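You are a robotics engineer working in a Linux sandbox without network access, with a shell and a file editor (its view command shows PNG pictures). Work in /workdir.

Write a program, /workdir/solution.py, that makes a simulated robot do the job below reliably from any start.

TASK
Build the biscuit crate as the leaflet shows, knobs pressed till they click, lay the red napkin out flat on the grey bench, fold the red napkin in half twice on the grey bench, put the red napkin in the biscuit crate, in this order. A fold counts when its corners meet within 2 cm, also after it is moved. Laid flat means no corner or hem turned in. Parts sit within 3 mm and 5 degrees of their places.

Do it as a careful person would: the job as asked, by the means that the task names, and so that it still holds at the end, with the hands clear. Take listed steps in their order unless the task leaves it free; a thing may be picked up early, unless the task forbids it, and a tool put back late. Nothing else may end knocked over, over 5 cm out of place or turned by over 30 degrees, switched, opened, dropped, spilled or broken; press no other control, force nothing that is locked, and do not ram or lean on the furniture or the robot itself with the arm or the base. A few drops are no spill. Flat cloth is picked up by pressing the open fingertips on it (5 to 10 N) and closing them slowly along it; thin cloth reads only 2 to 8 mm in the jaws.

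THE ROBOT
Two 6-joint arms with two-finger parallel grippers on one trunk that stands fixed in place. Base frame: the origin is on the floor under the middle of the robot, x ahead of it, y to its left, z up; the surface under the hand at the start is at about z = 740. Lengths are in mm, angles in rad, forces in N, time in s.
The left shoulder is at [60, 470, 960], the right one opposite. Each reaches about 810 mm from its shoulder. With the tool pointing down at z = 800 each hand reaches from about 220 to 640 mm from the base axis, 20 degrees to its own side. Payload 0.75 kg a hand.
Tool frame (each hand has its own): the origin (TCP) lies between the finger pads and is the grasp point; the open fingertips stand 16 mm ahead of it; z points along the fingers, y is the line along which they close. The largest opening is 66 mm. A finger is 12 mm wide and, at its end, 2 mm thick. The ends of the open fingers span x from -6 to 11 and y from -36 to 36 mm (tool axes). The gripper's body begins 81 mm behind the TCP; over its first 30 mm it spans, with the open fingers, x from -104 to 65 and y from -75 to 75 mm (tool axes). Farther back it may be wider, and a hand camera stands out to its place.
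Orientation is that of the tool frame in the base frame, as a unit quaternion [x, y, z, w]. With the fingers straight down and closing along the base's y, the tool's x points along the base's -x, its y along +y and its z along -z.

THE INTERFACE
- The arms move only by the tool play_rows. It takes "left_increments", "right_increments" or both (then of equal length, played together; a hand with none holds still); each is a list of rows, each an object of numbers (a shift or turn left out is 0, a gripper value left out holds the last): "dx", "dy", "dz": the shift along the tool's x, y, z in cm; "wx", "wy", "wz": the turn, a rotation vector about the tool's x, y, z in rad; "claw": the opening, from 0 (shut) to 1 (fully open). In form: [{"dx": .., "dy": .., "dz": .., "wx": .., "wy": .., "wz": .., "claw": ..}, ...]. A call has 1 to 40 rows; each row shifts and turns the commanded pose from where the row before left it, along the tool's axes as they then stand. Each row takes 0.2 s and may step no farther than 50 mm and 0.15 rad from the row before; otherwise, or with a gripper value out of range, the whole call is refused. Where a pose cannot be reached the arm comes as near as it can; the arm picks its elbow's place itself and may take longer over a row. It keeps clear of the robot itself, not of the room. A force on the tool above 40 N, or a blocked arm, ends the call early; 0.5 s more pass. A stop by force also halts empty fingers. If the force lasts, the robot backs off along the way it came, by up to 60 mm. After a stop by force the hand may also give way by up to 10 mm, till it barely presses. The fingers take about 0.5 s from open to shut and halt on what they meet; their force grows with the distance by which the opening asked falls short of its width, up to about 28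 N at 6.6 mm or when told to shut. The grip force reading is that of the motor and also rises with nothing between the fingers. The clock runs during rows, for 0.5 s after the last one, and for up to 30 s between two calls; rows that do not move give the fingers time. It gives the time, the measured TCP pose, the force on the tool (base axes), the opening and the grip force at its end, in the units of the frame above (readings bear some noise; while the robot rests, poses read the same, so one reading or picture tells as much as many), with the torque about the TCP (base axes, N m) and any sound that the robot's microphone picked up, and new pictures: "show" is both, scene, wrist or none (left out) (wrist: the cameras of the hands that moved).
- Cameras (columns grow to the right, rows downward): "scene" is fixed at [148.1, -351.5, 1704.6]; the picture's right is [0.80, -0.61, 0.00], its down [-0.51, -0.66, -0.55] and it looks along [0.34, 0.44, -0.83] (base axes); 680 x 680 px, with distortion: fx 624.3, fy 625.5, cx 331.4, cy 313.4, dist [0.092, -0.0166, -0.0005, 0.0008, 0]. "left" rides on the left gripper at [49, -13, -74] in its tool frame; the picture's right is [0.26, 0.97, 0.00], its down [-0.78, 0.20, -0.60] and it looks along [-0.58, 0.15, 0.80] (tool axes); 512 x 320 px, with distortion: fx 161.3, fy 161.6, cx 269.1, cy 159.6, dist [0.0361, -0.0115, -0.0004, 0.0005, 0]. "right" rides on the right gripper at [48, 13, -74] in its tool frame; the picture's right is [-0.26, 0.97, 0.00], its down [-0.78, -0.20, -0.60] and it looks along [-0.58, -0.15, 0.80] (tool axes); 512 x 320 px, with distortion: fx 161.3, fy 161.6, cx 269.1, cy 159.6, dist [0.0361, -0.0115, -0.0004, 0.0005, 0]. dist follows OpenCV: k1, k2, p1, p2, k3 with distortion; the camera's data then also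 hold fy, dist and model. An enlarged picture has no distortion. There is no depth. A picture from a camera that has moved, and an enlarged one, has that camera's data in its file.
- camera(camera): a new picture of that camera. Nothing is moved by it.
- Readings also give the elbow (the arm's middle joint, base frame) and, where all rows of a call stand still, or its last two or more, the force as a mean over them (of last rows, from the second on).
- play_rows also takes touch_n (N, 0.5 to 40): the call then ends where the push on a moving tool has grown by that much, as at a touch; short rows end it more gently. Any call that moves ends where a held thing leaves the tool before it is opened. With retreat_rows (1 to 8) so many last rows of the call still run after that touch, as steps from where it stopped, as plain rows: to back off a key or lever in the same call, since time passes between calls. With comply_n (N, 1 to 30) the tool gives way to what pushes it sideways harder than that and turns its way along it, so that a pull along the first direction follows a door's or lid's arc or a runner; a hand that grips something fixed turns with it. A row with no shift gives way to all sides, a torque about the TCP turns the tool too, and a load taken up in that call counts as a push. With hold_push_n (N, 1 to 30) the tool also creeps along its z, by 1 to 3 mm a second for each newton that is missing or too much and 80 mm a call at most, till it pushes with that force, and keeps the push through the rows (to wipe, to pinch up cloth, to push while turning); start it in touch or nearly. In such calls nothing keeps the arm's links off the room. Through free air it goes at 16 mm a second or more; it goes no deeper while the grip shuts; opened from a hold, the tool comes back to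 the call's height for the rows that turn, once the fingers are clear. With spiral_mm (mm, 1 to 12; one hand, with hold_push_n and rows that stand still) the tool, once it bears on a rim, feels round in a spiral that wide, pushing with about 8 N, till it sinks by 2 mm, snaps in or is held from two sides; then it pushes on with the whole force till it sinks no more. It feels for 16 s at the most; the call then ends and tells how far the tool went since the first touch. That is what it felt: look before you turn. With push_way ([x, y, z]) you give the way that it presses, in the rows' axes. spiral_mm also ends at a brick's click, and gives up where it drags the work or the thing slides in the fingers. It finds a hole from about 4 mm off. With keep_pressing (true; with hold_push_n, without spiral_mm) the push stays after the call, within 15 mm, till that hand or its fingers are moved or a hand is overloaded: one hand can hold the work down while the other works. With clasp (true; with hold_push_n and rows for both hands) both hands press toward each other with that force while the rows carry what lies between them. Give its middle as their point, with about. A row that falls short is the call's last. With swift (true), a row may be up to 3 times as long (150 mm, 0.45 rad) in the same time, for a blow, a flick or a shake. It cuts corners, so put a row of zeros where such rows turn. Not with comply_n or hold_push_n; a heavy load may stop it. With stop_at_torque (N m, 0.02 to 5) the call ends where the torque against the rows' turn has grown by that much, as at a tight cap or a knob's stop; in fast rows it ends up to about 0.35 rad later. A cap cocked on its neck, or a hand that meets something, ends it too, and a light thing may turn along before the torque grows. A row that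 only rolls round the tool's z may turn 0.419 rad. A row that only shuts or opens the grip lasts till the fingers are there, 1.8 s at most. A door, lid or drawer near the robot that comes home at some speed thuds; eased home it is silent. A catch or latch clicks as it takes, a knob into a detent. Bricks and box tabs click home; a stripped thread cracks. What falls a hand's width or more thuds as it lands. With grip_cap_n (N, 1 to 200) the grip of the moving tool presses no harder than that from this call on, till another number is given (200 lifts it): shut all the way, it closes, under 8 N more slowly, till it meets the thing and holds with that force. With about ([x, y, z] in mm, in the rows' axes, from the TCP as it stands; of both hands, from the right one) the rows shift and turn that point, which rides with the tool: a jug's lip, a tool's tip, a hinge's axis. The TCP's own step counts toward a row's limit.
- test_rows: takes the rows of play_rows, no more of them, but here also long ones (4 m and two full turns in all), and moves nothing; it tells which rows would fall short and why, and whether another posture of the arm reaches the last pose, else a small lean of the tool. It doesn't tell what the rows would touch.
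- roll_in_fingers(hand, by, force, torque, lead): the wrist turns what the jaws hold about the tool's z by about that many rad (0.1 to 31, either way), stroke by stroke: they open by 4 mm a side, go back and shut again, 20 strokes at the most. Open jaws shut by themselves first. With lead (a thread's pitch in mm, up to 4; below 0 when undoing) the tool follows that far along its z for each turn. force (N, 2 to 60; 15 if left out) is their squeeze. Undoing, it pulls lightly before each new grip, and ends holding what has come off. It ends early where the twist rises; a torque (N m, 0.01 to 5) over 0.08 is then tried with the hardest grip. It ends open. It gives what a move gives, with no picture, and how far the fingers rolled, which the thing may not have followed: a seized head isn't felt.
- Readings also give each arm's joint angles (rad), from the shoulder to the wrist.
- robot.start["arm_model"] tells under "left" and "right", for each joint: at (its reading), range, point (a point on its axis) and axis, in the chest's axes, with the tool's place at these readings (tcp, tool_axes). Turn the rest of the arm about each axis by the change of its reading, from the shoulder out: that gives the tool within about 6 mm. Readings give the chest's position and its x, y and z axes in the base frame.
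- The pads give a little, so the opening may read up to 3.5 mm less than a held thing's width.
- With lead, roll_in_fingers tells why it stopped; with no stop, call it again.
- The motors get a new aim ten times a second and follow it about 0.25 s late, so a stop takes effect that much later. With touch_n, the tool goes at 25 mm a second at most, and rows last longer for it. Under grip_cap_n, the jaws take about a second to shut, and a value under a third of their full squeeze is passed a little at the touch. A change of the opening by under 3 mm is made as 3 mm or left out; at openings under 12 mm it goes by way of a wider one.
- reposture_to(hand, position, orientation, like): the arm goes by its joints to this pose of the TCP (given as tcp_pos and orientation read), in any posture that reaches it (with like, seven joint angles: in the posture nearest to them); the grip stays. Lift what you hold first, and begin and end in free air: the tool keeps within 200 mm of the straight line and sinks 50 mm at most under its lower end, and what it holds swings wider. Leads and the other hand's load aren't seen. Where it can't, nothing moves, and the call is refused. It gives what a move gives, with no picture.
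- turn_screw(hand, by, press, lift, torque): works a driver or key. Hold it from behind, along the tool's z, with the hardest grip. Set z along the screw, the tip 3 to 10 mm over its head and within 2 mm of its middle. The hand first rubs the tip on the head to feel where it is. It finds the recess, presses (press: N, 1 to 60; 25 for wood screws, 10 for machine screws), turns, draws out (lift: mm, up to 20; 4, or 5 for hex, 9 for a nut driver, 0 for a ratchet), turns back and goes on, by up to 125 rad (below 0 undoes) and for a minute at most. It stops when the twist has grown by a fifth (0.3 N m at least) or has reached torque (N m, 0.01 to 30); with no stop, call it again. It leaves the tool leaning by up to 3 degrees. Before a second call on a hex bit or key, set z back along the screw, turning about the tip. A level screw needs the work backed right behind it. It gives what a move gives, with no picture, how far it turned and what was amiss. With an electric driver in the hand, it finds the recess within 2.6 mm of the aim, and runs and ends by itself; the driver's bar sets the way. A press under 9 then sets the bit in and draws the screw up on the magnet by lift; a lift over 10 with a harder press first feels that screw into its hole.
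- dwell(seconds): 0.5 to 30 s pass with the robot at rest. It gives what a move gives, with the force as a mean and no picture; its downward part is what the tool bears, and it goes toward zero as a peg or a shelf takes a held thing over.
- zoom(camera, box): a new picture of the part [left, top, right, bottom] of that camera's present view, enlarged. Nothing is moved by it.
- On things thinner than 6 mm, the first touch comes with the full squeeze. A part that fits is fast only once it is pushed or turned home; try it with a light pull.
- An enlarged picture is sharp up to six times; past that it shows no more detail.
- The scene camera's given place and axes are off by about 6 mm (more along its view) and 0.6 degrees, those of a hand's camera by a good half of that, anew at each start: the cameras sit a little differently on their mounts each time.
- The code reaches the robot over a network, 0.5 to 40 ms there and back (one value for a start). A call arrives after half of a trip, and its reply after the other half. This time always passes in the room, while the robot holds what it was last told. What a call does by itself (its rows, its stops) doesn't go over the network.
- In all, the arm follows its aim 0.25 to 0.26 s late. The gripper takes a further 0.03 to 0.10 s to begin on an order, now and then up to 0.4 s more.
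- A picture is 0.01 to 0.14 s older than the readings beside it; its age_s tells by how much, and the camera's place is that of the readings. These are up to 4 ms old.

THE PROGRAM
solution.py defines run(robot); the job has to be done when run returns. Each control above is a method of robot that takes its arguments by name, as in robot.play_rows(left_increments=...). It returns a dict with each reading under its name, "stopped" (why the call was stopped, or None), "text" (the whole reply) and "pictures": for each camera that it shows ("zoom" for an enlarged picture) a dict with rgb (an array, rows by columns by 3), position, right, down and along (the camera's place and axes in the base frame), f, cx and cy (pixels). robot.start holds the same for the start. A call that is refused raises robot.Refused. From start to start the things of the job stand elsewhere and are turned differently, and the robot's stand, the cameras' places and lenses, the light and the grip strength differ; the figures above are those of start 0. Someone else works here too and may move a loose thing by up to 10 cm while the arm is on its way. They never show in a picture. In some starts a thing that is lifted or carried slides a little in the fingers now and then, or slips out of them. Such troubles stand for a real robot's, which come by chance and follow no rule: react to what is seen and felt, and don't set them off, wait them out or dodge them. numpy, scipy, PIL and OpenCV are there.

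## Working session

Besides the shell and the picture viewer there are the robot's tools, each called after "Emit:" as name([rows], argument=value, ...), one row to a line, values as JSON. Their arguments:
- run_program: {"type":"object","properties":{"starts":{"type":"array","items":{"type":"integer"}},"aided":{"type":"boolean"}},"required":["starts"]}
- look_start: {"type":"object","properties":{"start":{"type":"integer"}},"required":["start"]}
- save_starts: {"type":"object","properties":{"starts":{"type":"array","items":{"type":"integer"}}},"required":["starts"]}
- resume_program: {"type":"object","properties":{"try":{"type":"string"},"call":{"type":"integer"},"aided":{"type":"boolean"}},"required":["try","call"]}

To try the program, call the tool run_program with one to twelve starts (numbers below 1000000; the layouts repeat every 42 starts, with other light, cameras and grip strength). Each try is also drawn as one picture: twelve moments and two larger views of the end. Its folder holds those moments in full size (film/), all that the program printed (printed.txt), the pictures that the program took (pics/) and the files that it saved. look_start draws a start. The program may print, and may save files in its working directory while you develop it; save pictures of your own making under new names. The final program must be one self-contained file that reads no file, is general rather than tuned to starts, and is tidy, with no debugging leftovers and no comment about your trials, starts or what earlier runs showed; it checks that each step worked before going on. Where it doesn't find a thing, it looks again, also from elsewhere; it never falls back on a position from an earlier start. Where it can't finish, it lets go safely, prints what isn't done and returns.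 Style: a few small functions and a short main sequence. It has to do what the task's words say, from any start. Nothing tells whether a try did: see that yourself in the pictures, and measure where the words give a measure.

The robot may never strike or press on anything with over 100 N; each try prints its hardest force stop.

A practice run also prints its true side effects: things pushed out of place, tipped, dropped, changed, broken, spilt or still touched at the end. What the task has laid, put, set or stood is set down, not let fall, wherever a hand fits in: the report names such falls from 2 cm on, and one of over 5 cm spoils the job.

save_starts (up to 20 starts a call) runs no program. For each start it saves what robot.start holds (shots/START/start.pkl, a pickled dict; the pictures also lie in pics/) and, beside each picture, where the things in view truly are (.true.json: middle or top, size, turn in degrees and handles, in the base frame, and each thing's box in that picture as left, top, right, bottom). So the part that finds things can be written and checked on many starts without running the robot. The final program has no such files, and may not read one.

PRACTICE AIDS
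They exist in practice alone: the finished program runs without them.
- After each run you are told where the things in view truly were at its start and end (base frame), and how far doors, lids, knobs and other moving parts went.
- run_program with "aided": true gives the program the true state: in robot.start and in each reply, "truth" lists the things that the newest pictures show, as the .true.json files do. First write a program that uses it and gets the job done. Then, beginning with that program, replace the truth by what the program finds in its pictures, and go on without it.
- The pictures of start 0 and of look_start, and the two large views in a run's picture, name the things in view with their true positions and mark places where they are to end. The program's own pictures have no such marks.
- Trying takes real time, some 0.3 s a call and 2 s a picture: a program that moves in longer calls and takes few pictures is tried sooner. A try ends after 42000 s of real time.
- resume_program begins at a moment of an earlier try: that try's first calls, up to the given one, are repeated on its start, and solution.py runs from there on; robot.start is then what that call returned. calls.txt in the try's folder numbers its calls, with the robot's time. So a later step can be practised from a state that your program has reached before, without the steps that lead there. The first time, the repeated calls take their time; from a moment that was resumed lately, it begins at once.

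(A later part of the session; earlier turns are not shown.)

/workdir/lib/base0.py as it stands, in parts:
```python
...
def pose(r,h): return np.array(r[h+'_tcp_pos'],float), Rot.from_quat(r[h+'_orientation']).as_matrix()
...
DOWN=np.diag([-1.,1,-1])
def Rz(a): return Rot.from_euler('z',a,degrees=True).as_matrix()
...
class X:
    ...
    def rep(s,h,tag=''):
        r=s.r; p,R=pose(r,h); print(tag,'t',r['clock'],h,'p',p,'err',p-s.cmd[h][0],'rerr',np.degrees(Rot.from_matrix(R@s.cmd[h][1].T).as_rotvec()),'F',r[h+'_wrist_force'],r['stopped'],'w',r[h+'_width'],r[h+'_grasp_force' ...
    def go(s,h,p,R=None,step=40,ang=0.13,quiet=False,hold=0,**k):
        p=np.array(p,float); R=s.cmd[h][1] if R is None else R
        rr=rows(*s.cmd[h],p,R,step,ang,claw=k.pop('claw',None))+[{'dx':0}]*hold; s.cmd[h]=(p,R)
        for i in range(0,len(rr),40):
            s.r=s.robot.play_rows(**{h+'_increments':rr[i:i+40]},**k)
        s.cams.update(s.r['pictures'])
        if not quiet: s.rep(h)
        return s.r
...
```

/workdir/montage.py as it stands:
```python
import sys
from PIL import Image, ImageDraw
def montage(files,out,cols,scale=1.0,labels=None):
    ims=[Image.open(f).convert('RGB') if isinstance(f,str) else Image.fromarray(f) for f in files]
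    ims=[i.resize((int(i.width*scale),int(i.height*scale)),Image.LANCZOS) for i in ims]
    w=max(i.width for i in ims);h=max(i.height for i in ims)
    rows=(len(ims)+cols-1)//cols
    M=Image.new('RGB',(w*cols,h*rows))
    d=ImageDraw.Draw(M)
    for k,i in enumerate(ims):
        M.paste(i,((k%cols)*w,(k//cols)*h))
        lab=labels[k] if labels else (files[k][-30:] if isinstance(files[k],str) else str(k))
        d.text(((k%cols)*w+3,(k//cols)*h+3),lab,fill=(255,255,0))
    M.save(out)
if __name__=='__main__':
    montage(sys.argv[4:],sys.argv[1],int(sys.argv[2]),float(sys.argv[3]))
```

View /workdir/tmp/m1.png

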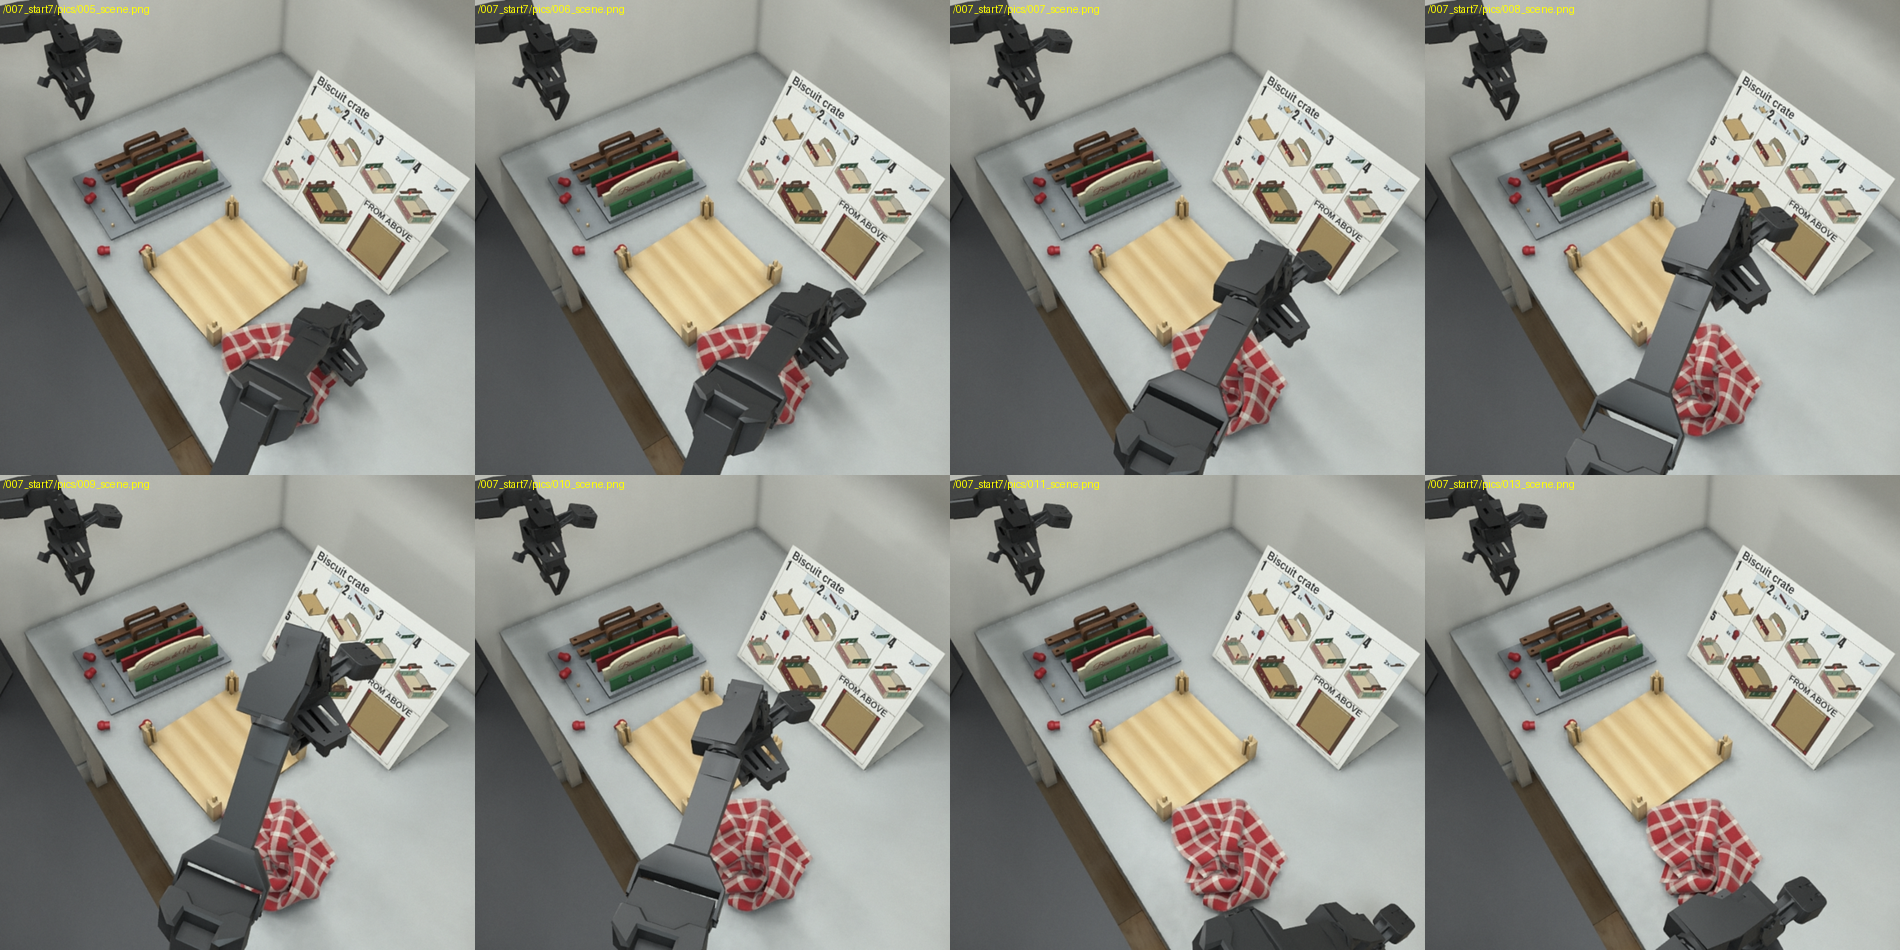

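View /workdir/tmp/m2.png

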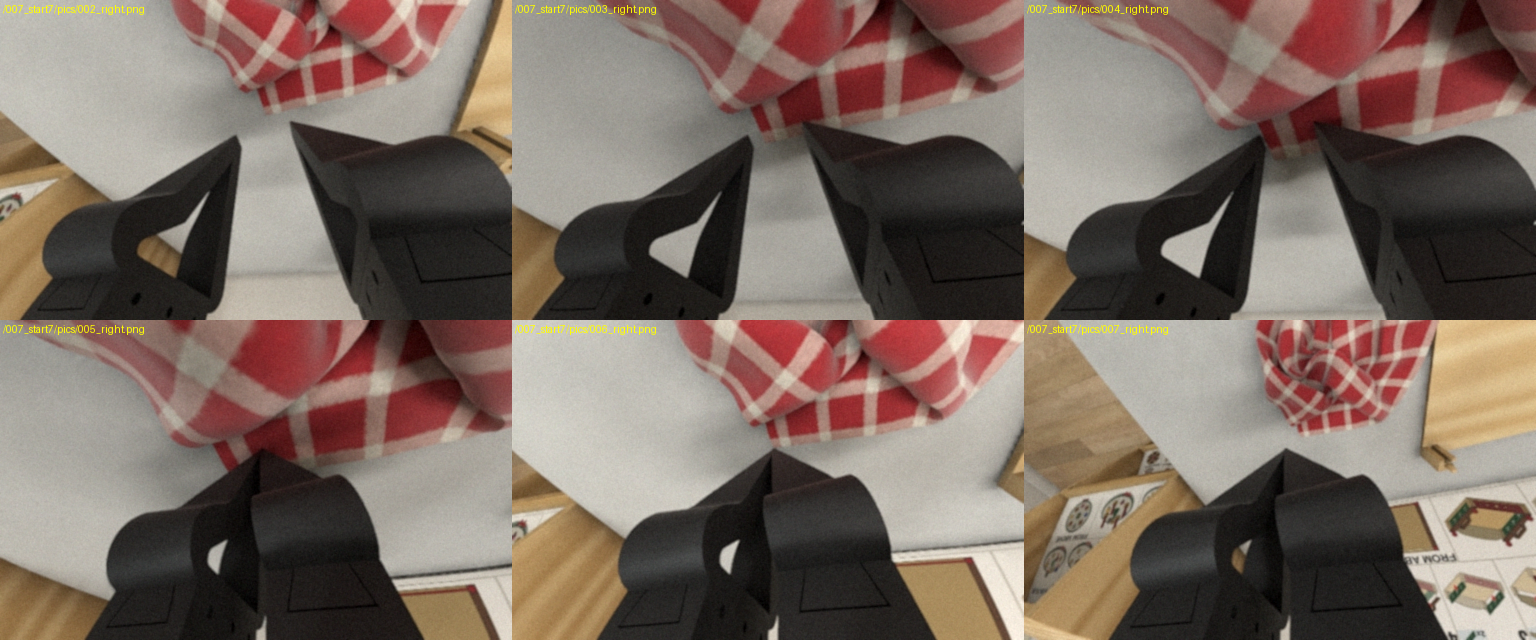

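```bash
cd /workdir; cat > exp/e2.py <<'E'
def nap(x):
    for t in x.r.get('truth',[]):
        if 'napkin' in t['name']: print('   real %.0f'%(time.time()-x.t0),t['own_corners'],t['lies_open'],t['top_z']); return t
def sync(x,h,p,R):
    x.r=x.robot.reposture_to(hand=h,position=list(map(float,p)),orientation=list(map(float,Rot.from_matrix(R).as_quat())),like=x.r[h+'_joint angles']); x.cmd[h]=(np.array(p,float),R); x.rep(h,'sync')
def run(robot):
    x=X(robot); print('start',time.time()%10000)
    t=nap(x); C=np.array(t['own_corners']); c=np.array(t['centre'])
    k=np.argmax(np.linalg.norm(C-c,axis=1)); d=(c-C[k])[:2]; d/=np.linalg.norm(d)
    P=C[k][:2]+d*28
    a=np.degrees(np.arctan2(-d[1],-d[0])); print(P,a)
    x.go('left',[340,400,1050],DOWN)
    R=Rz(a)@DOWN
    x.go('right',[*P,850],R,claw=0.45,show='both');nap(x)
    x.go('right',[*P,775],R,step=15,hold=2)
    x.go('right',[*P,740],R,step=5,touch_n=6,show='wrist')
    x.r=robot.play_rows(right_increments=[{'claw':c} for c in np.linspace(0.45,0,10)]+[{'claw':0}]*2,hold_push_n=7,show='wrist'); x.rep('right')
    x.cmd['right']=(np.array([*P,752.]),R)
    x.go('right',[*P,850],R,step=20,show='both');nap(x)
    sync(x,'right',[*P,860],R)
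    x.go('right',[450,-252,1000],R,step=20,show='both');nap(x)
    x.go('right',[400,-252,1200],R,step=20,show='both');nap(x)
    x.go('right',[400,-100,1200],R,step=20,show='scene');nap(x)
    x.go('right',[400,-150,1150],R,step=20,show='scene');nap(x)
    x.go('right',[480,-550,790],R,step=20,show='both');nap(x)
    x.go('right',[480,-550,770],R,claw=1,hold=3)
    x.go('right',[250,-500,1000],R,show='both');nap(x)
    b=[t for t in x.r['truth'] if t['name']=='crate base'][0]
    B=np.array(b['centre'][:2])
    x.go('left',[*(B+[-160,40]),900],DOWN,claw=0)
    x.go('left',[*(B+[-160,40]),780],DOWN)
    x.go('left',[*(B+[-160,40]),735],DOWN,step=5,touch_n=6)
    x.cmd['left']=(np.array([*(B+[-160,40]),pose(x.r,'left')[0][2]]),DOWN)
    x.go('left',x.cmd['left'][0]+[0,0,6],DOWN)
    x.go('left',x.cmd['left'][0]+[55,0,0],DOWN,step=5,show='scene')
    x.go('left',x.cmd['left'][0]+[-20,0,100],DOWN,show='scene')
    print('end',time.time()%10000)
E
cat lib/base0.py exp/e2.py > solution.py
```

```text
(no output)
```

Emit:
run_program(starts=[3,8], aided=true)

```text
start 3: the program ran to its end; ended at 46 s after 20 calls; force stops 0; side effects: none; picture: runs/008_start3/film.png
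truly, at the start (base frame, mm): crate base middle [493.0, 64.0, 779.0], turned -78.0 degrees; green fir side middle [475.0, 405.0, 773.0], turned 0.0 degrees; red star side middle [475.0, 370.0, 773.0], turned 0.0 degrees; cream arched side middle [475.0, 335.0, 784.0], turned 0.0 degrees; green fir side middle [475.0, 300.0, 773.0], turned 0.0 degrees; handle rail middle [475.0, 486.0, 781.0], turned 0.0 degrees; handle rail middle [475.0, 443.0, 781.0], turned 0.0 degrees; red corner knob middle [303.0, 489.0, 759.0], turned -78.0 degrees; red corner knob middle [277.0, 421.0, 752.0], turned 149.0 degrees; red corner knob middle [320.0, 347.0, 759.0], turned -102.0 degrees; red corner knob middle [268.0, 248.0, 750.0], turned -119.0 degrees; red napkin middle [428.0, -245.0, 756.0], its own corners [[388.0, -284.0, 741.0], [329.0, -239.0, 754.0], [415.0, -145.0, 741.0], [532.0, -329.0, 741.0]], 35% lying open; grey bench top [645.0, 30.0, 740.0], turned 90.0 degrees; biscuit crate top [493.0, 64.0, 749.0], turned -78.0 degrees; crate parts board middle [450.0, 390.0, 750.0], turned -90.0 degrees
truly, at the end (base frame, mm): crate base middle [493.0, 64.0, 779.0], turned -78.0 degrees; green fir side middle [475.0, 405.0, 773.0], turned 0.0 degrees; red star side middle [475.0, 370.0, 773.0], turned 0.0 degrees; cream arched side middle [475.0, 335.0, 784.0], turned 0.0 degrees; green fir side middle [475.0, 300.0, 773.0], turned 0.0 degrees; handle rail middle [475.0, 486.0, 781.0], turned 0.0 degrees; handle rail middle [475.0, 443.0, 781.0], turned 0.0 degrees; red corner knob middle [303.0, 489.0, 759.0], turned -78.0 degrees; red corner knob middle [277.0, 421.0, 752.0], turned 149.0 degrees; red corner knob middle [320.0, 347.0, 759.0], turned -102.0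 degrees; red corner knob middle [268.0, 248.0, 750.0], turned -119.0 degrees; red napkin middle [430.0, -244.0, 756.0], its own corners [[388.0, -284.0, 741.0], [329.0, -239.0, 754.0], [415.0, -145.0, 741.0], [539.0, -324.0, 741.0]], 35% lying open; grey bench top [645.0, 30.0, 740.0], turned 90.0 degrees; biscuit crate top [493.0, 64.0, 749.0], turned -78.0 degrees; crate parts board middle [450.0, 390.0, 750.0], turned -90.0 degrees; biscuit crate leaflet middle [806.0, 117.0, 873.0], turned -82.0 degrees
.1  -1.1 -24.5] rerr [-0.6  2.7  0.4] F [-0.8, -0.7, -5.9] None w 0.0 18.9
 t 21.6 right p [ 448.5 -252.4  977.7] err [ -1.5  -0.4 -22.3] rerr [-1.5  2.3 -0.1] F [-0.3, -0.8, -5.3] None w 0.0 18.4
   real 29 [[388.0, -284.0, 741.0], [329.0, -239.0, 754.0], [415.0, -145.0, 741.0], [539.0, -324.0, 741.0]] 0.35 799.0
 t 24.3 right p [ 400.7 -253.7 1193.7] err [ 0.7 -1.7 -6.3] rerr [-0.4  0.5 -0.1] F [-12.3, -8.7, -13.1] None w 0.0 19.0
   real 32 [[388.0, -284.0, 741.0], [329.0, -239.0, 754.0], [415.0, -145.0, 741.0], [539.0, -324.0, 741.0]] 0.35 799.0
 t 25.1 right p [ 400.4 -253.7 1194.4] err [   0.4 -153.7   -5.6] rerr [-0.4  0.5 -0.1] F [-12.7, -9.3, -13.6] None w 0.0 19.3
   real 33 [[388.0, -284.0, 741.0], [329.0, -239.0, 754.0], [415.0, -145.0, 741.0], [539.0, -324.0, 741.0]] 0.35 799.0
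 t 26.4 right p [ 403.7 -299.3 1135.1] err [   3.7 -149.3  -14.9] rerr [-0.9  1.6 -0.1] F [11.8, 6.2, 6.9] None w 0.0 19.0
   real 35 [[388.0, -284.0, 741.0], [329.0, -239.0, 754.0], [415.0, -145.0, 741.0], [539.0, -324.0, 741.0]] 0.35 799.0
 t 32.5 right p [ 476.1 -696.3  781.4] err [  -3.9 -146.3   -8.6] rerr [1. 1. 0.] F [-8.4, 5.2, 1.9] None w 0.0 18.8
   real 38 [[388.0, -284.0, 741.0], [329.0, -239.0, 754.0], [415.0, -145.0, 741.0], [539.0, -324.0, 741.0]] 0.35 799.0
 t 33.9 right p [ 477.1 -698.   761.6] err [  -2.9 -148.    -8.4] rerr [0.9 0.8 0.2] F [-6.9, 4.5, 3.4] None w 65.7 0.0
 t 36.2 right p [ 252.5 -653.5  989.3] err [   2.5 -153.5  -10.7] rerr [1.  0.5 0.2] F [6.3, -6.0, 1.3] None w 65.7 0.2
   real 41 [[388.0, -284.0, 741.0], [329.0, -239.0, 754.0], [415.0, -145.0, 741.0], [539.0, -324.0, 741.0]] 0.35 799.0
 t 38.6 left p [333.9 106.8 896.1] err [ 0.9  2.8 -3.9] rerr [ 0.3  0.6 -0.1] F [-6.7, 8.4, -0.2] None w 0.0 17.0
 t 39.8 left p [335.9 101.1 781.1] err [ 2.9 -2.9  1.1] rerr [-0.2  0.1 -0.1] F [0.9, -2.2, 3.2] None w 0.0 17.3
 t 41.6 left p [335.5 101.4 757.8] err [ 2.5 -2.6 22.8] rerr [-0.1  0.1 -0.1] F [-2.7, 3.3, 0.0] stopped in row 7 (left hand): the force on the tool changed by as much as was asked; the commanded pose now lies on the row's line, as far along as the tool got w 0.0 17.2
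 t 42.4 left p [334.5 103.1 757.5] err [ 1.5 -0.9 -6.3] rerr [ 0.3  0.5 -0.1] F [0.7, 0.0, -3.1] None w 0.0 17.2
 t 45.1 left p [389.9 100.3 767.7] err [ 1.9 -3.7  3.9] rerr [-0.3 -0.2 -0.1] F [-9.2, 9.5, 1.7] None w 0.0 17.4
 t 46.2 left p [370.7 103.3 850.3] err [  2.7  -0.7 -13.5] rerr [ 0.7  0.8 -0.2] F [7.3, -7.0, -3.2] None w 0.0 17.1
end 8252.716953516006

start 8: the program ran to its end; ended at 39 s after 20 calls; force stops 0; side effects: none; picture: runs/008_start8/film.png
truly, at the start (base frame, mm): crate base middle [453.0, 37.0, 779.0], turned -94.0 degrees; green fir side middle [475.0, 405.0, 773.0], turned 0.0 degrees; red star side middle [475.0, 370.0, 773.0], turned 0.0 degrees; cream arched side middle [475.0, 335.0, 784.0], turned 0.0 degrees; green fir side middle [475.0, 300.0, 773.0], turned 0.0 degrees; handle rail middle [475.0, 486.0, 781.0], turned 0.0 degrees; handle rail middle [475.0, 443.0, 781.0], turned 0.0 degrees; red corner knob middle [321.0, 252.0, 751.0], turned -108.0 degrees; red corner knob middle [309.0, 559.0, 751.0], turned -146.0 degrees; red corner knob middle [310.0, 363.0, 762.0], turned -90.0 degrees; red corner knob middle [310.0, 310.0, 762.0], turned -90.0 degrees; red napkin middle [412.0, -228.0, 756.0], its own corners [[368.0, -260.0, 741.0], [331.0, -180.0, 741.0], [420.0, -91.0, 741.0], [509.0, -326.0, 741.0]], 34% lying open; grey bench top [645.0, 30.0, 740.0], turned 90.0 degrees; biscuit crate top [453.0, 37.0, 749.0], turned -94.0 degrees; crate parts board middle [450.0, 390.0, 750.0], turned -90.0 degrees
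truly, at the end (base frame, mm): crate base middle [453.0, 37.0, 779.0], turned -94.0 degrees; green fir side middle [475.0, 405.0, 773.0], turned 0.0 degrees; red star side middle [475.0, 370.0, 773.0], turned 0.0 degrees; cream arched side middle [475.0, 335.0, 784.0], turned 0.0 degrees; green fir side middle [475.0, 300.0, 773.0], turned 0.0 degrees; handle rail middle [475.0, 486.0, 781.0], turned 0.0 degrees; handle rail middle [475.0, 443.0, 781.0], turned 0.0 degrees; red corner knob middle [321.0, 252.0, 751.0], turned -108.0 degrees; red corner knob middle [309.0, 559.0, 751.0], turned -146.0 degrees; red corner knob middle [310.0, 363.0, 762.0], turned -90.0 degrees; red corner knob middle [310.0, 310.0, 762.0], turned -90.0 degrees; red napkin middle [416.0, -230.0, 754.0], its own corners [[368.0, -260.0, 741.0], [331.0, -180.0, 741.0], [419.0, -90.0, 741.0], [510.0, -334.0, 741.0]], 36% lying open; grey bench top [645.0, 30.0, 740.0], turned 90.0 degrees; biscuit crate top [453.0, 37.0, 749.0], turned -94.0 degrees; crate parts board middle [450.0, 390.0, 750.0], turned -90.0 degrees
.1  837.4] err [ -7.5  -3.  -22.6] rerr [-0.8  2.5  0.2] F [-1.4, -2.1, -5.6] None w 0.0 25.5
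 t 15.1 right p [ 449.5 -253.1  975.6] err [ -0.5  -1.1 -24.4] rerr [-1.3  2.5  0.2] F [-1.1, -0.9, -6.8] None w 0.0 25.8
   real 20 [[368.0, -260.0, 741.0], [331.0, -180.0, 741.0], [419.0, -90.0, 741.0], [510.0, -334.0, 741.0]] 0.36 790.0
 t 17.8 right p [ 401.4 -251.7 1191.8] err [ 1.4  0.3 -8.2] rerr [-0.2  0.3 -0.1] F [-14.8, -9.6, -15.0] None w 0.0 25.6
   real 22 [[368.0, -260.0, 741.0], [331.0, -180.0, 741.0], [419.0, -90.0, 741.0], [510.0, -334.0, 741.0]] 0.36 790.0
 t 18.6 right p [ 401.6 -251.6 1192.3] err [   1.6 -151.6   -7.7] rerr [-0.1  0.3 -0.1] F [-13.2, -9.0, -16.1] None w 0.0 25.8
   real 23 [[368.0, -260.0, 741.0], [331.0, -180.0, 741.0], [419.0, -90.0, 741.0], [510.0, -334.0, 741.0]] 0.36 790.0
 t 19.9 right p [ 404.4 -296.  1136.2] err [   4.4 -146.   -13.8] rerr [-0.8  1.7 -0.2] F [12.3, 7.7, 8.9] None w 0.0 26.2
   real 24 [[368.0, -260.0, 741.0], [331.0, -180.0, 741.0], [419.0, -90.0, 741.0], [510.0, -334.0, 741.0]] 0.36 790.0
 t 26.1 right p [ 477.3 -696.4  782.7] err [  -2.7 -146.4   -7.3] rerr [0.7 1.  0.1] F [-10.5, 6.4, 3.3] None w 0.0 25.8
   real 28 [[368.0, -260.0, 741.0], [331.0, -180.0, 741.0], [419.0, -90.0, 741.0], [510.0, -334.0, 741.0]] 0.36 790.0
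 t 27.4 right p [ 478.4 -698.   762.2] err [  -1.6 -148.    -7.8] rerr [0.7 0.7 0.3] F [-6.6, 4.7, 3.2] None w 66.0 0.1
 t 29.7 right p [ 254.4 -652.3  992.6] err [   4.4 -152.3   -7.4] rerr [0.8 0.4 0.2] F [7.3, -5.0, 1.7] None w 66.0 0.0
   real 31 [[368.0, -260.0, 741.0], [331.0, -180.0, 741.0], [419.0, -90.0, 741.0], [510.0, -334.0, 741.0]] 0.36 790.0
 t 32.0 left p [297.7  77.7 896.3] err [ 4.7  0.7 -3.7] rerr [0.1 0.3 0. ] F [-5.1, 8.6, -0.1] None w 0.0 24.9
 t 33.1 left p [297.   76.1 779.1] err [ 4.  -0.9 -0.9] rerr [-0.3  0.   0. ] F [1.0, -2.6, 3.5] None w 0.0 24.4
 t 34.7 left p [295.7  78.4 760.2] err [ 2.7  1.4 25.2] rerr [0.5 0.3 0.1] F [1.6, -0.9, -2.6] stopped in row 5 (left hand): the force on the tool changed by as much as was asked; the commanded pose now lies on the row's line, as far along as the tool got w 0.0 24.9
 t 35.4 left p [293.7  81.9 760.6] err [ 0.7  4.9 -5.6] rerr [1.4 1.  0.1] F [0.3, -1.1, -4.6] None w 0.0 24.5
 t 38.1 left p [350.6  77.1 774. ] err [2.6 0.1 7.8] rerr [0.  0.3 0. ] F [-8.1, 9.8, 2.2] None w 0.0 24.6
 t 39.2 left p [330.3  81.3 853.2] err [  2.3   4.3 -13. ] rerr [1.8 1.5 0.1] F [0.9, 0.3, -5.2] None w 0.0 24.3
end 8245.114263296127
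```

```bash
cd /workdir; for d in $(ls -d runs/* | tail -2); do cut -c1-170 $d/printed.txt; done; d=$(ls -d runs/* | tail -2|head -1);  python3 montage.py tmp/m1.png 4 0.7 $(ls $d/pics/*scene.png | tail -n 9 | head -8);  python3 montage.py tmp/m2.png 3 1.0 $(ls $d/pics/*right.png | tail -n +2 | head -6)
```

```text
start 8204.741695404053
   real 0 [[388.0, -284.0, 741.0], [329.0, -239.0, 754.0], [415.0, -145.0, 741.0], [532.0, -329.0, 741.0]] 0.35 805.0
[ 510.2 -311.4] -38.9275435927923
 t 1.8 left p [ 342.4  397.2 1046.1] err [ 2.4 -2.8 -3.9] rerr [-0.2  0.3  0.1] F [8.5, -2.6, 2.6] None w 66.0 0.1
 t 4.2 right p [ 505.9 -309.1  853. ] err [-4.3  2.3  3. ] rerr [0.5 0.4 0.2] F [-8.7, -2.7, 1.8] None w 30.0 0.1
   real 3 [[388.0, -284.0, 741.0], [329.0, -239.0, 754.0], [415.0, -145.0, 741.0], [532.0, -329.0, 741.0]] 0.35 805.0
 t 6.1 right p [ 512.5 -307.5  781.2] err [2.3 3.9 6.2] rerr [ 0.8 -0.4  0.1] F [1.7, 1.5, 3.5] None w 30.0 0.0
 t 8.0 right p [ 512.6 -307.   758.4] err [ 2.4  4.4 18.4] rerr [ 0.8 -0.4  0.1] F [-2.9, -1.1, 0.6] stopped in row 7 (right hand): the force on the tool changed by as mu
 t 16.9 right p [ 518.6 -304.7  758.3] err [ 8.4  6.7 18.3] rerr [ 1.4 -1.9  0. ] F [-2.0, -0.6, 10.0] None w 0.0 18.7
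 t 18.5 right p [ 506.2 -309.2  829.4] err [ -4.    2.2 -20.6] rerr [0.5 1.3 0.1] F [-1.1, 0.4, -7.4] None w 0.0 18.2
   real 27 [[388.0, -284.0, 741.0], [329.0, -239.0, 754.0], [415.0, -145.0, 741.0], [539.0, -324.0, 741.0]] 0.35 799.0
sync t 19.3 right p [ 502.1 -312.5  835.5] err [ -8.1  -1.1 -24.5] rerr [-0.6  2.7  0.4] F [-0.8, -0.7, -5.9] None w 0.0 18.9
 t 21.6 right p [ 448.5 -252.4  977.7] err [ -1.5  -0.4 -22.3] rerr [-1.5  2.3 -0.1] F [-0.3, -0.8, -5.3] None w 0.0 18.4
   real 29 [[388.0, -284.0, 741.0], [329.0, -239.0, 754.0], [415.0, -145.0, 741.0], [539.0, -324.0, 741.0]] 0.35 799.0
 t 24.3 right p [ 400.7 -253.7 1193.7] err [ 0.7 -1.7 -6.3] rerr [-0.4  0.5 -0.1] F [-12.3, -8.7, -13.1] None w 0.0 19.0
   real 32 [[388.0, -284.0, 741.0], [329.0, -239.0, 754.0], [415.0, -145.0, 741.0], [539.0, -324.0, 741.0]] 0.35 799.0
 t 25.1 right p [ 400.4 -253.7 1194.4] err [   0.4 -153.7   -5.6] rerr [-0.4  0.5 -0.1] F [-12.7, -9.3, -13.6] None w 0.0 19.3
   real 33 [[388.0, -284.0, 741.0], [329.0, -239.0, 754.0], [415.0, -145.0, 741.0], [539.0, -324.0, 741.0]] 0.35 799.0
 t 26.4 right p [ 403.7 -299.3 1135.1] err [   3.7 -149.3  -14.9] rerr [-0.9  1.6 -0.1] F [11.8, 6.2, 6.9] None w 0.0 19.0
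   real 35 [[388.0, -284.0, 741.0], [329.0, -239.0, 754.0], [415.0, -145.0, 741.0], [539.0, -324.0, 741.0]] 0.35 799.0
 t 32.5 right p [ 476.1 -696.3  781.4] err [  -3.9 -146.3   -8.6] rerr [1. 1. 0.] F [-8.4, 5.2, 1.9] None w 0.0 18.8
   real 38 [[388.0, -284.0, 741.0], [329.0, -239.0, 754.0], [415.0, -145.0, 741.0], [539.0, -324.0, 741.0]] 0.35 799.0
 t 33.9 right p [ 477.1 -698.   761.6] err [  -2.9 -148.    -8.4] rerr [0.9 0.8 0.2] F [-6.9, 4.5, 3.4] None w 65.7 0.0
 t 36.2 right p [ 252.5 -653.5  989.3] err [   2.5 -153.5  -10.7] rerr [1.  0.5 0.2] F [6.3, -6.0, 1.3] None w 65.7 0.2
   real 41 [[388.0, -284.0, 741.0], [329.0, -239.0, 754.0], [415.0, -145.0, 741.0], [539.0, -324.0, 741.0]] 0.35 799.0
 t 38.6 left p [333.9 106.8 896.1] err [ 0.9  2.8 -3.9] rerr [ 0.3  0.6 -0.1] F [-6.7, 8.4, -0.2] None w 0.0 17.0
 t 39.8 left p [335.9 101.1 781.1] err [ 2.9 -2.9  1.1] rerr [-0.2  0.1 -0.1] F [0.9, -2.2, 3.2] None w 0.0 17.3
 t 41.6 left p [335.5 101.4 757.8] err [ 2.5 -2.6 22.8] rerr [-0.1  0.1 -0.1] F [-2.7, 3.3, 0.0] stopped in row 7 (left hand): the force on the tool changed by as much as
 t 42.4 left p [334.5 103.1 757.5] err [ 1.5 -0.9 -6.3] rerr [ 0.3  0.5 -0.1] F [0.7, 0.0, -3.1] None w 0.0 17.2
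 t 45.1 left p [389.9 100.3 767.7] err [ 1.9 -3.7  3.9] rerr [-0.3 -0.2 -0.1] F [-9.2, 9.5, 1.7] None w 0.0 17.4
 t 46.2 left p [370.7 103.3 850.3] err [  2.7  -0.7 -13.5] rerr [ 0.7  0.8 -0.2] F [7.3, -7.0, -3.2] None w 0.0 17.1
end 8252.716953516006
start 8206.512935638428
   real 0 [[368.0, -260.0, 741.0], [331.0, -180.0, 741.0], [420.0, -91.0, 741.0], [509.0, -326.0, 741.0]] 0.34 799.0
[ 489.3 -306.1] -45.29382193465071
 t 1.5 left p [ 345.2  397.6 1044.5] err [ 5.2 -2.4 -5.5] rerr [-0.3  0.3 -0.1] F [8.2, -2.7, 0.9] None w 66.0 0.1
 t 3.7 right p [ 490.6 -302.5  858.2] err [1.3 3.6 8.2] rerr [ 0.7 -0.4  0.5] F [3.5, 1.2, 4.3] None w 29.9 0.1
   real 3 [[368.0, -260.0, 741.0], [331.0, -180.0, 741.0], [420.0, -91.0, 741.0], [509.0, -326.0, 741.0]] 0.34 799.0
 t 5.6 right p [ 491.8 -303.   782.8] err [2.5 3.1 7.8] rerr [ 0.8 -0.5  0.1] F [3.8, 1.6, 4.0] None w 29.9 0.1
 t 7.5 right p [ 491.2 -302.9  757.3] err [ 1.9  3.2 17.3] rerr [ 0.9 -0.5  0. ] F [0.4, -0.4, 1.5] stopped in row 7 (right hand): the force on the tool changed by as muc
 t 10.7 right p [ 495.1 -301.6  757. ] err [ 5.8  4.5 17. ] rerr [ 1.2 -1.4  0. ] F [-5.7, -1.8, 11.3] None w 0.0 25.9
 t 12.2 right p [ 485.  -305.2  831.9] err [ -4.3   0.9 -18.1] rerr [0.3 1.4 0.3] F [-3.0, -0.5, -5.4] None w 0.0 25.3
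   real 17 [[368.0, -260.0, 741.0], [331.0, -180.0, 741.0], [419.0, -90.0, 741.0], [510.0, -334.0, 741.0]] 0.36 790.0
sync t 13.0 right p [ 481.8 -309.1  837.4] err [ -7.5  -3.  -22.6] rerr [-0.8  2.5  0.2] F [-1.4, -2.1, -5.6] None w 0.0 25.5
 t 15.1 right p [ 449.5 -253.1  975.6] err [ -0.5  -1.1 -24.4] rerr [-1.3  2.5  0.2] F [-1.1, -0.9, -6.8] None w 0.0 25.8
   real 20 [[368.0, -260.0, 741.0], [331.0, -180.0, 741.0], [419.0, -90.0, 741.0], [510.0, -334.0, 741.0]] 0.36 790.0
 t 17.8 right p [ 401.4 -251.7 1191.8] err [ 1.4  0.3 -8.2] rerr [-0.2  0.3 -0.1] F [-14.8, -9.6, -15.0] None w 0.0 25.6
   real 22 [[368.0, -260.0, 741.0], [331.0, -180.0, 741.0], [419.0, -90.0, 741.0], [510.0, -334.0, 741.0]] 0.36 790.0
 t 18.6 right p [ 401.6 -251.6 1192.3] err [   1.6 -151.6   -7.7] rerr [-0.1  0.3 -0.1] F [-13.2, -9.0, -16.1] None w 0.0 25.8
   real 23 [[368.0, -260.0, 741.0], [331.0, -180.0, 741.0], [419.0, -90.0, 741.0], [510.0, -334.0, 741.0]] 0.36 790.0
 t 19.9 right p [ 404.4 -296.  1136.2] err [   4.4 -146.   -13.8] rerr [-0.8  1.7 -0.2] F [12.3, 7.7, 8.9] None w 0.0 26.2
   real 24 [[368.0, -260.0, 741.0], [331.0, -180.0, 741.0], [419.0, -90.0, 741.0], [510.0, -334.0, 741.0]] 0.36 790.0
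 t 26.1 right p [ 477.3 -696.4  782.7] err [  -2.7 -146.4   -7.3] rerr [0.7 1.  0.1] F [-10.5, 6.4, 3.3] None w 0.0 25.8
   real 28 [[368.0, -260.0, 741.0], [331.0, -180.0, 741.0], [419.0, -90.0, 741.0], [510.0, -334.0, 741.0]] 0.36 790.0
 t 27.4 right p [ 478.4 -698.   762.2] err [  -1.6 -148.    -7.8] rerr [0.7 0.7 0.3] F [-6.6, 4.7, 3.2] None w 66.0 0.1
 t 29.7 right p [ 254.4 -652.3  992.6] err [   4.4 -152.3   -7.4] rerr [0.8 0.4 0.2] F [7.3, -5.0, 1.7] None w 66.0 0.0
   real 31 [[368.0, -260.0, 741.0], [331.0, -180.0, 741.0], [419.0, -90.0, 741.0], [510.0, -334.0, 741.0]] 0.36 790.0
 t 32.0 left p [297.7  77.7 896.3] err [ 4.7  0.7 -3.7] rerr [0.1 0.3 0. ] F [-5.1, 8.6, -0.1] None w 0.0 24.9
 t 33.1 left p [297.   76.1 779.1] err [ 4.  -0.9 -0.9] rerr [-0.3  0.   0. ] F [1.0, -2.6, 3.5] None w 0.0 24.4
 t 34.7 left p [295.7  78.4 760.2] err [ 2.7  1.4 25.2] rerr [0.5 0.3 0.1] F [1.6, -0.9, -2.6] stopped in row 5 (left hand): the force on the tool changed by as much as w
 t 35.4 left p [293.7  81.9 760.6] err [ 0.7  4.9 -5.6] rerr [1.4 1.  0.1] F [0.3, -1.1, -4.6] None w 0.0 24.5
 t 38.1 left p [350.6  77.1 774. ] err [2.6 0.1 7.8] rerr [0.  0.3 0. ] F [-8.1, 9.8, 2.2] None w 0.0 24.6
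 t 39.2 left p [330.3  81.3 853.2] err [  2.3   4.3 -13. ] rerr [1.8 1.5 0.1] F [0.9, 0.3, -5.2] None w 0.0 24.3
end 8245.114263296127
```

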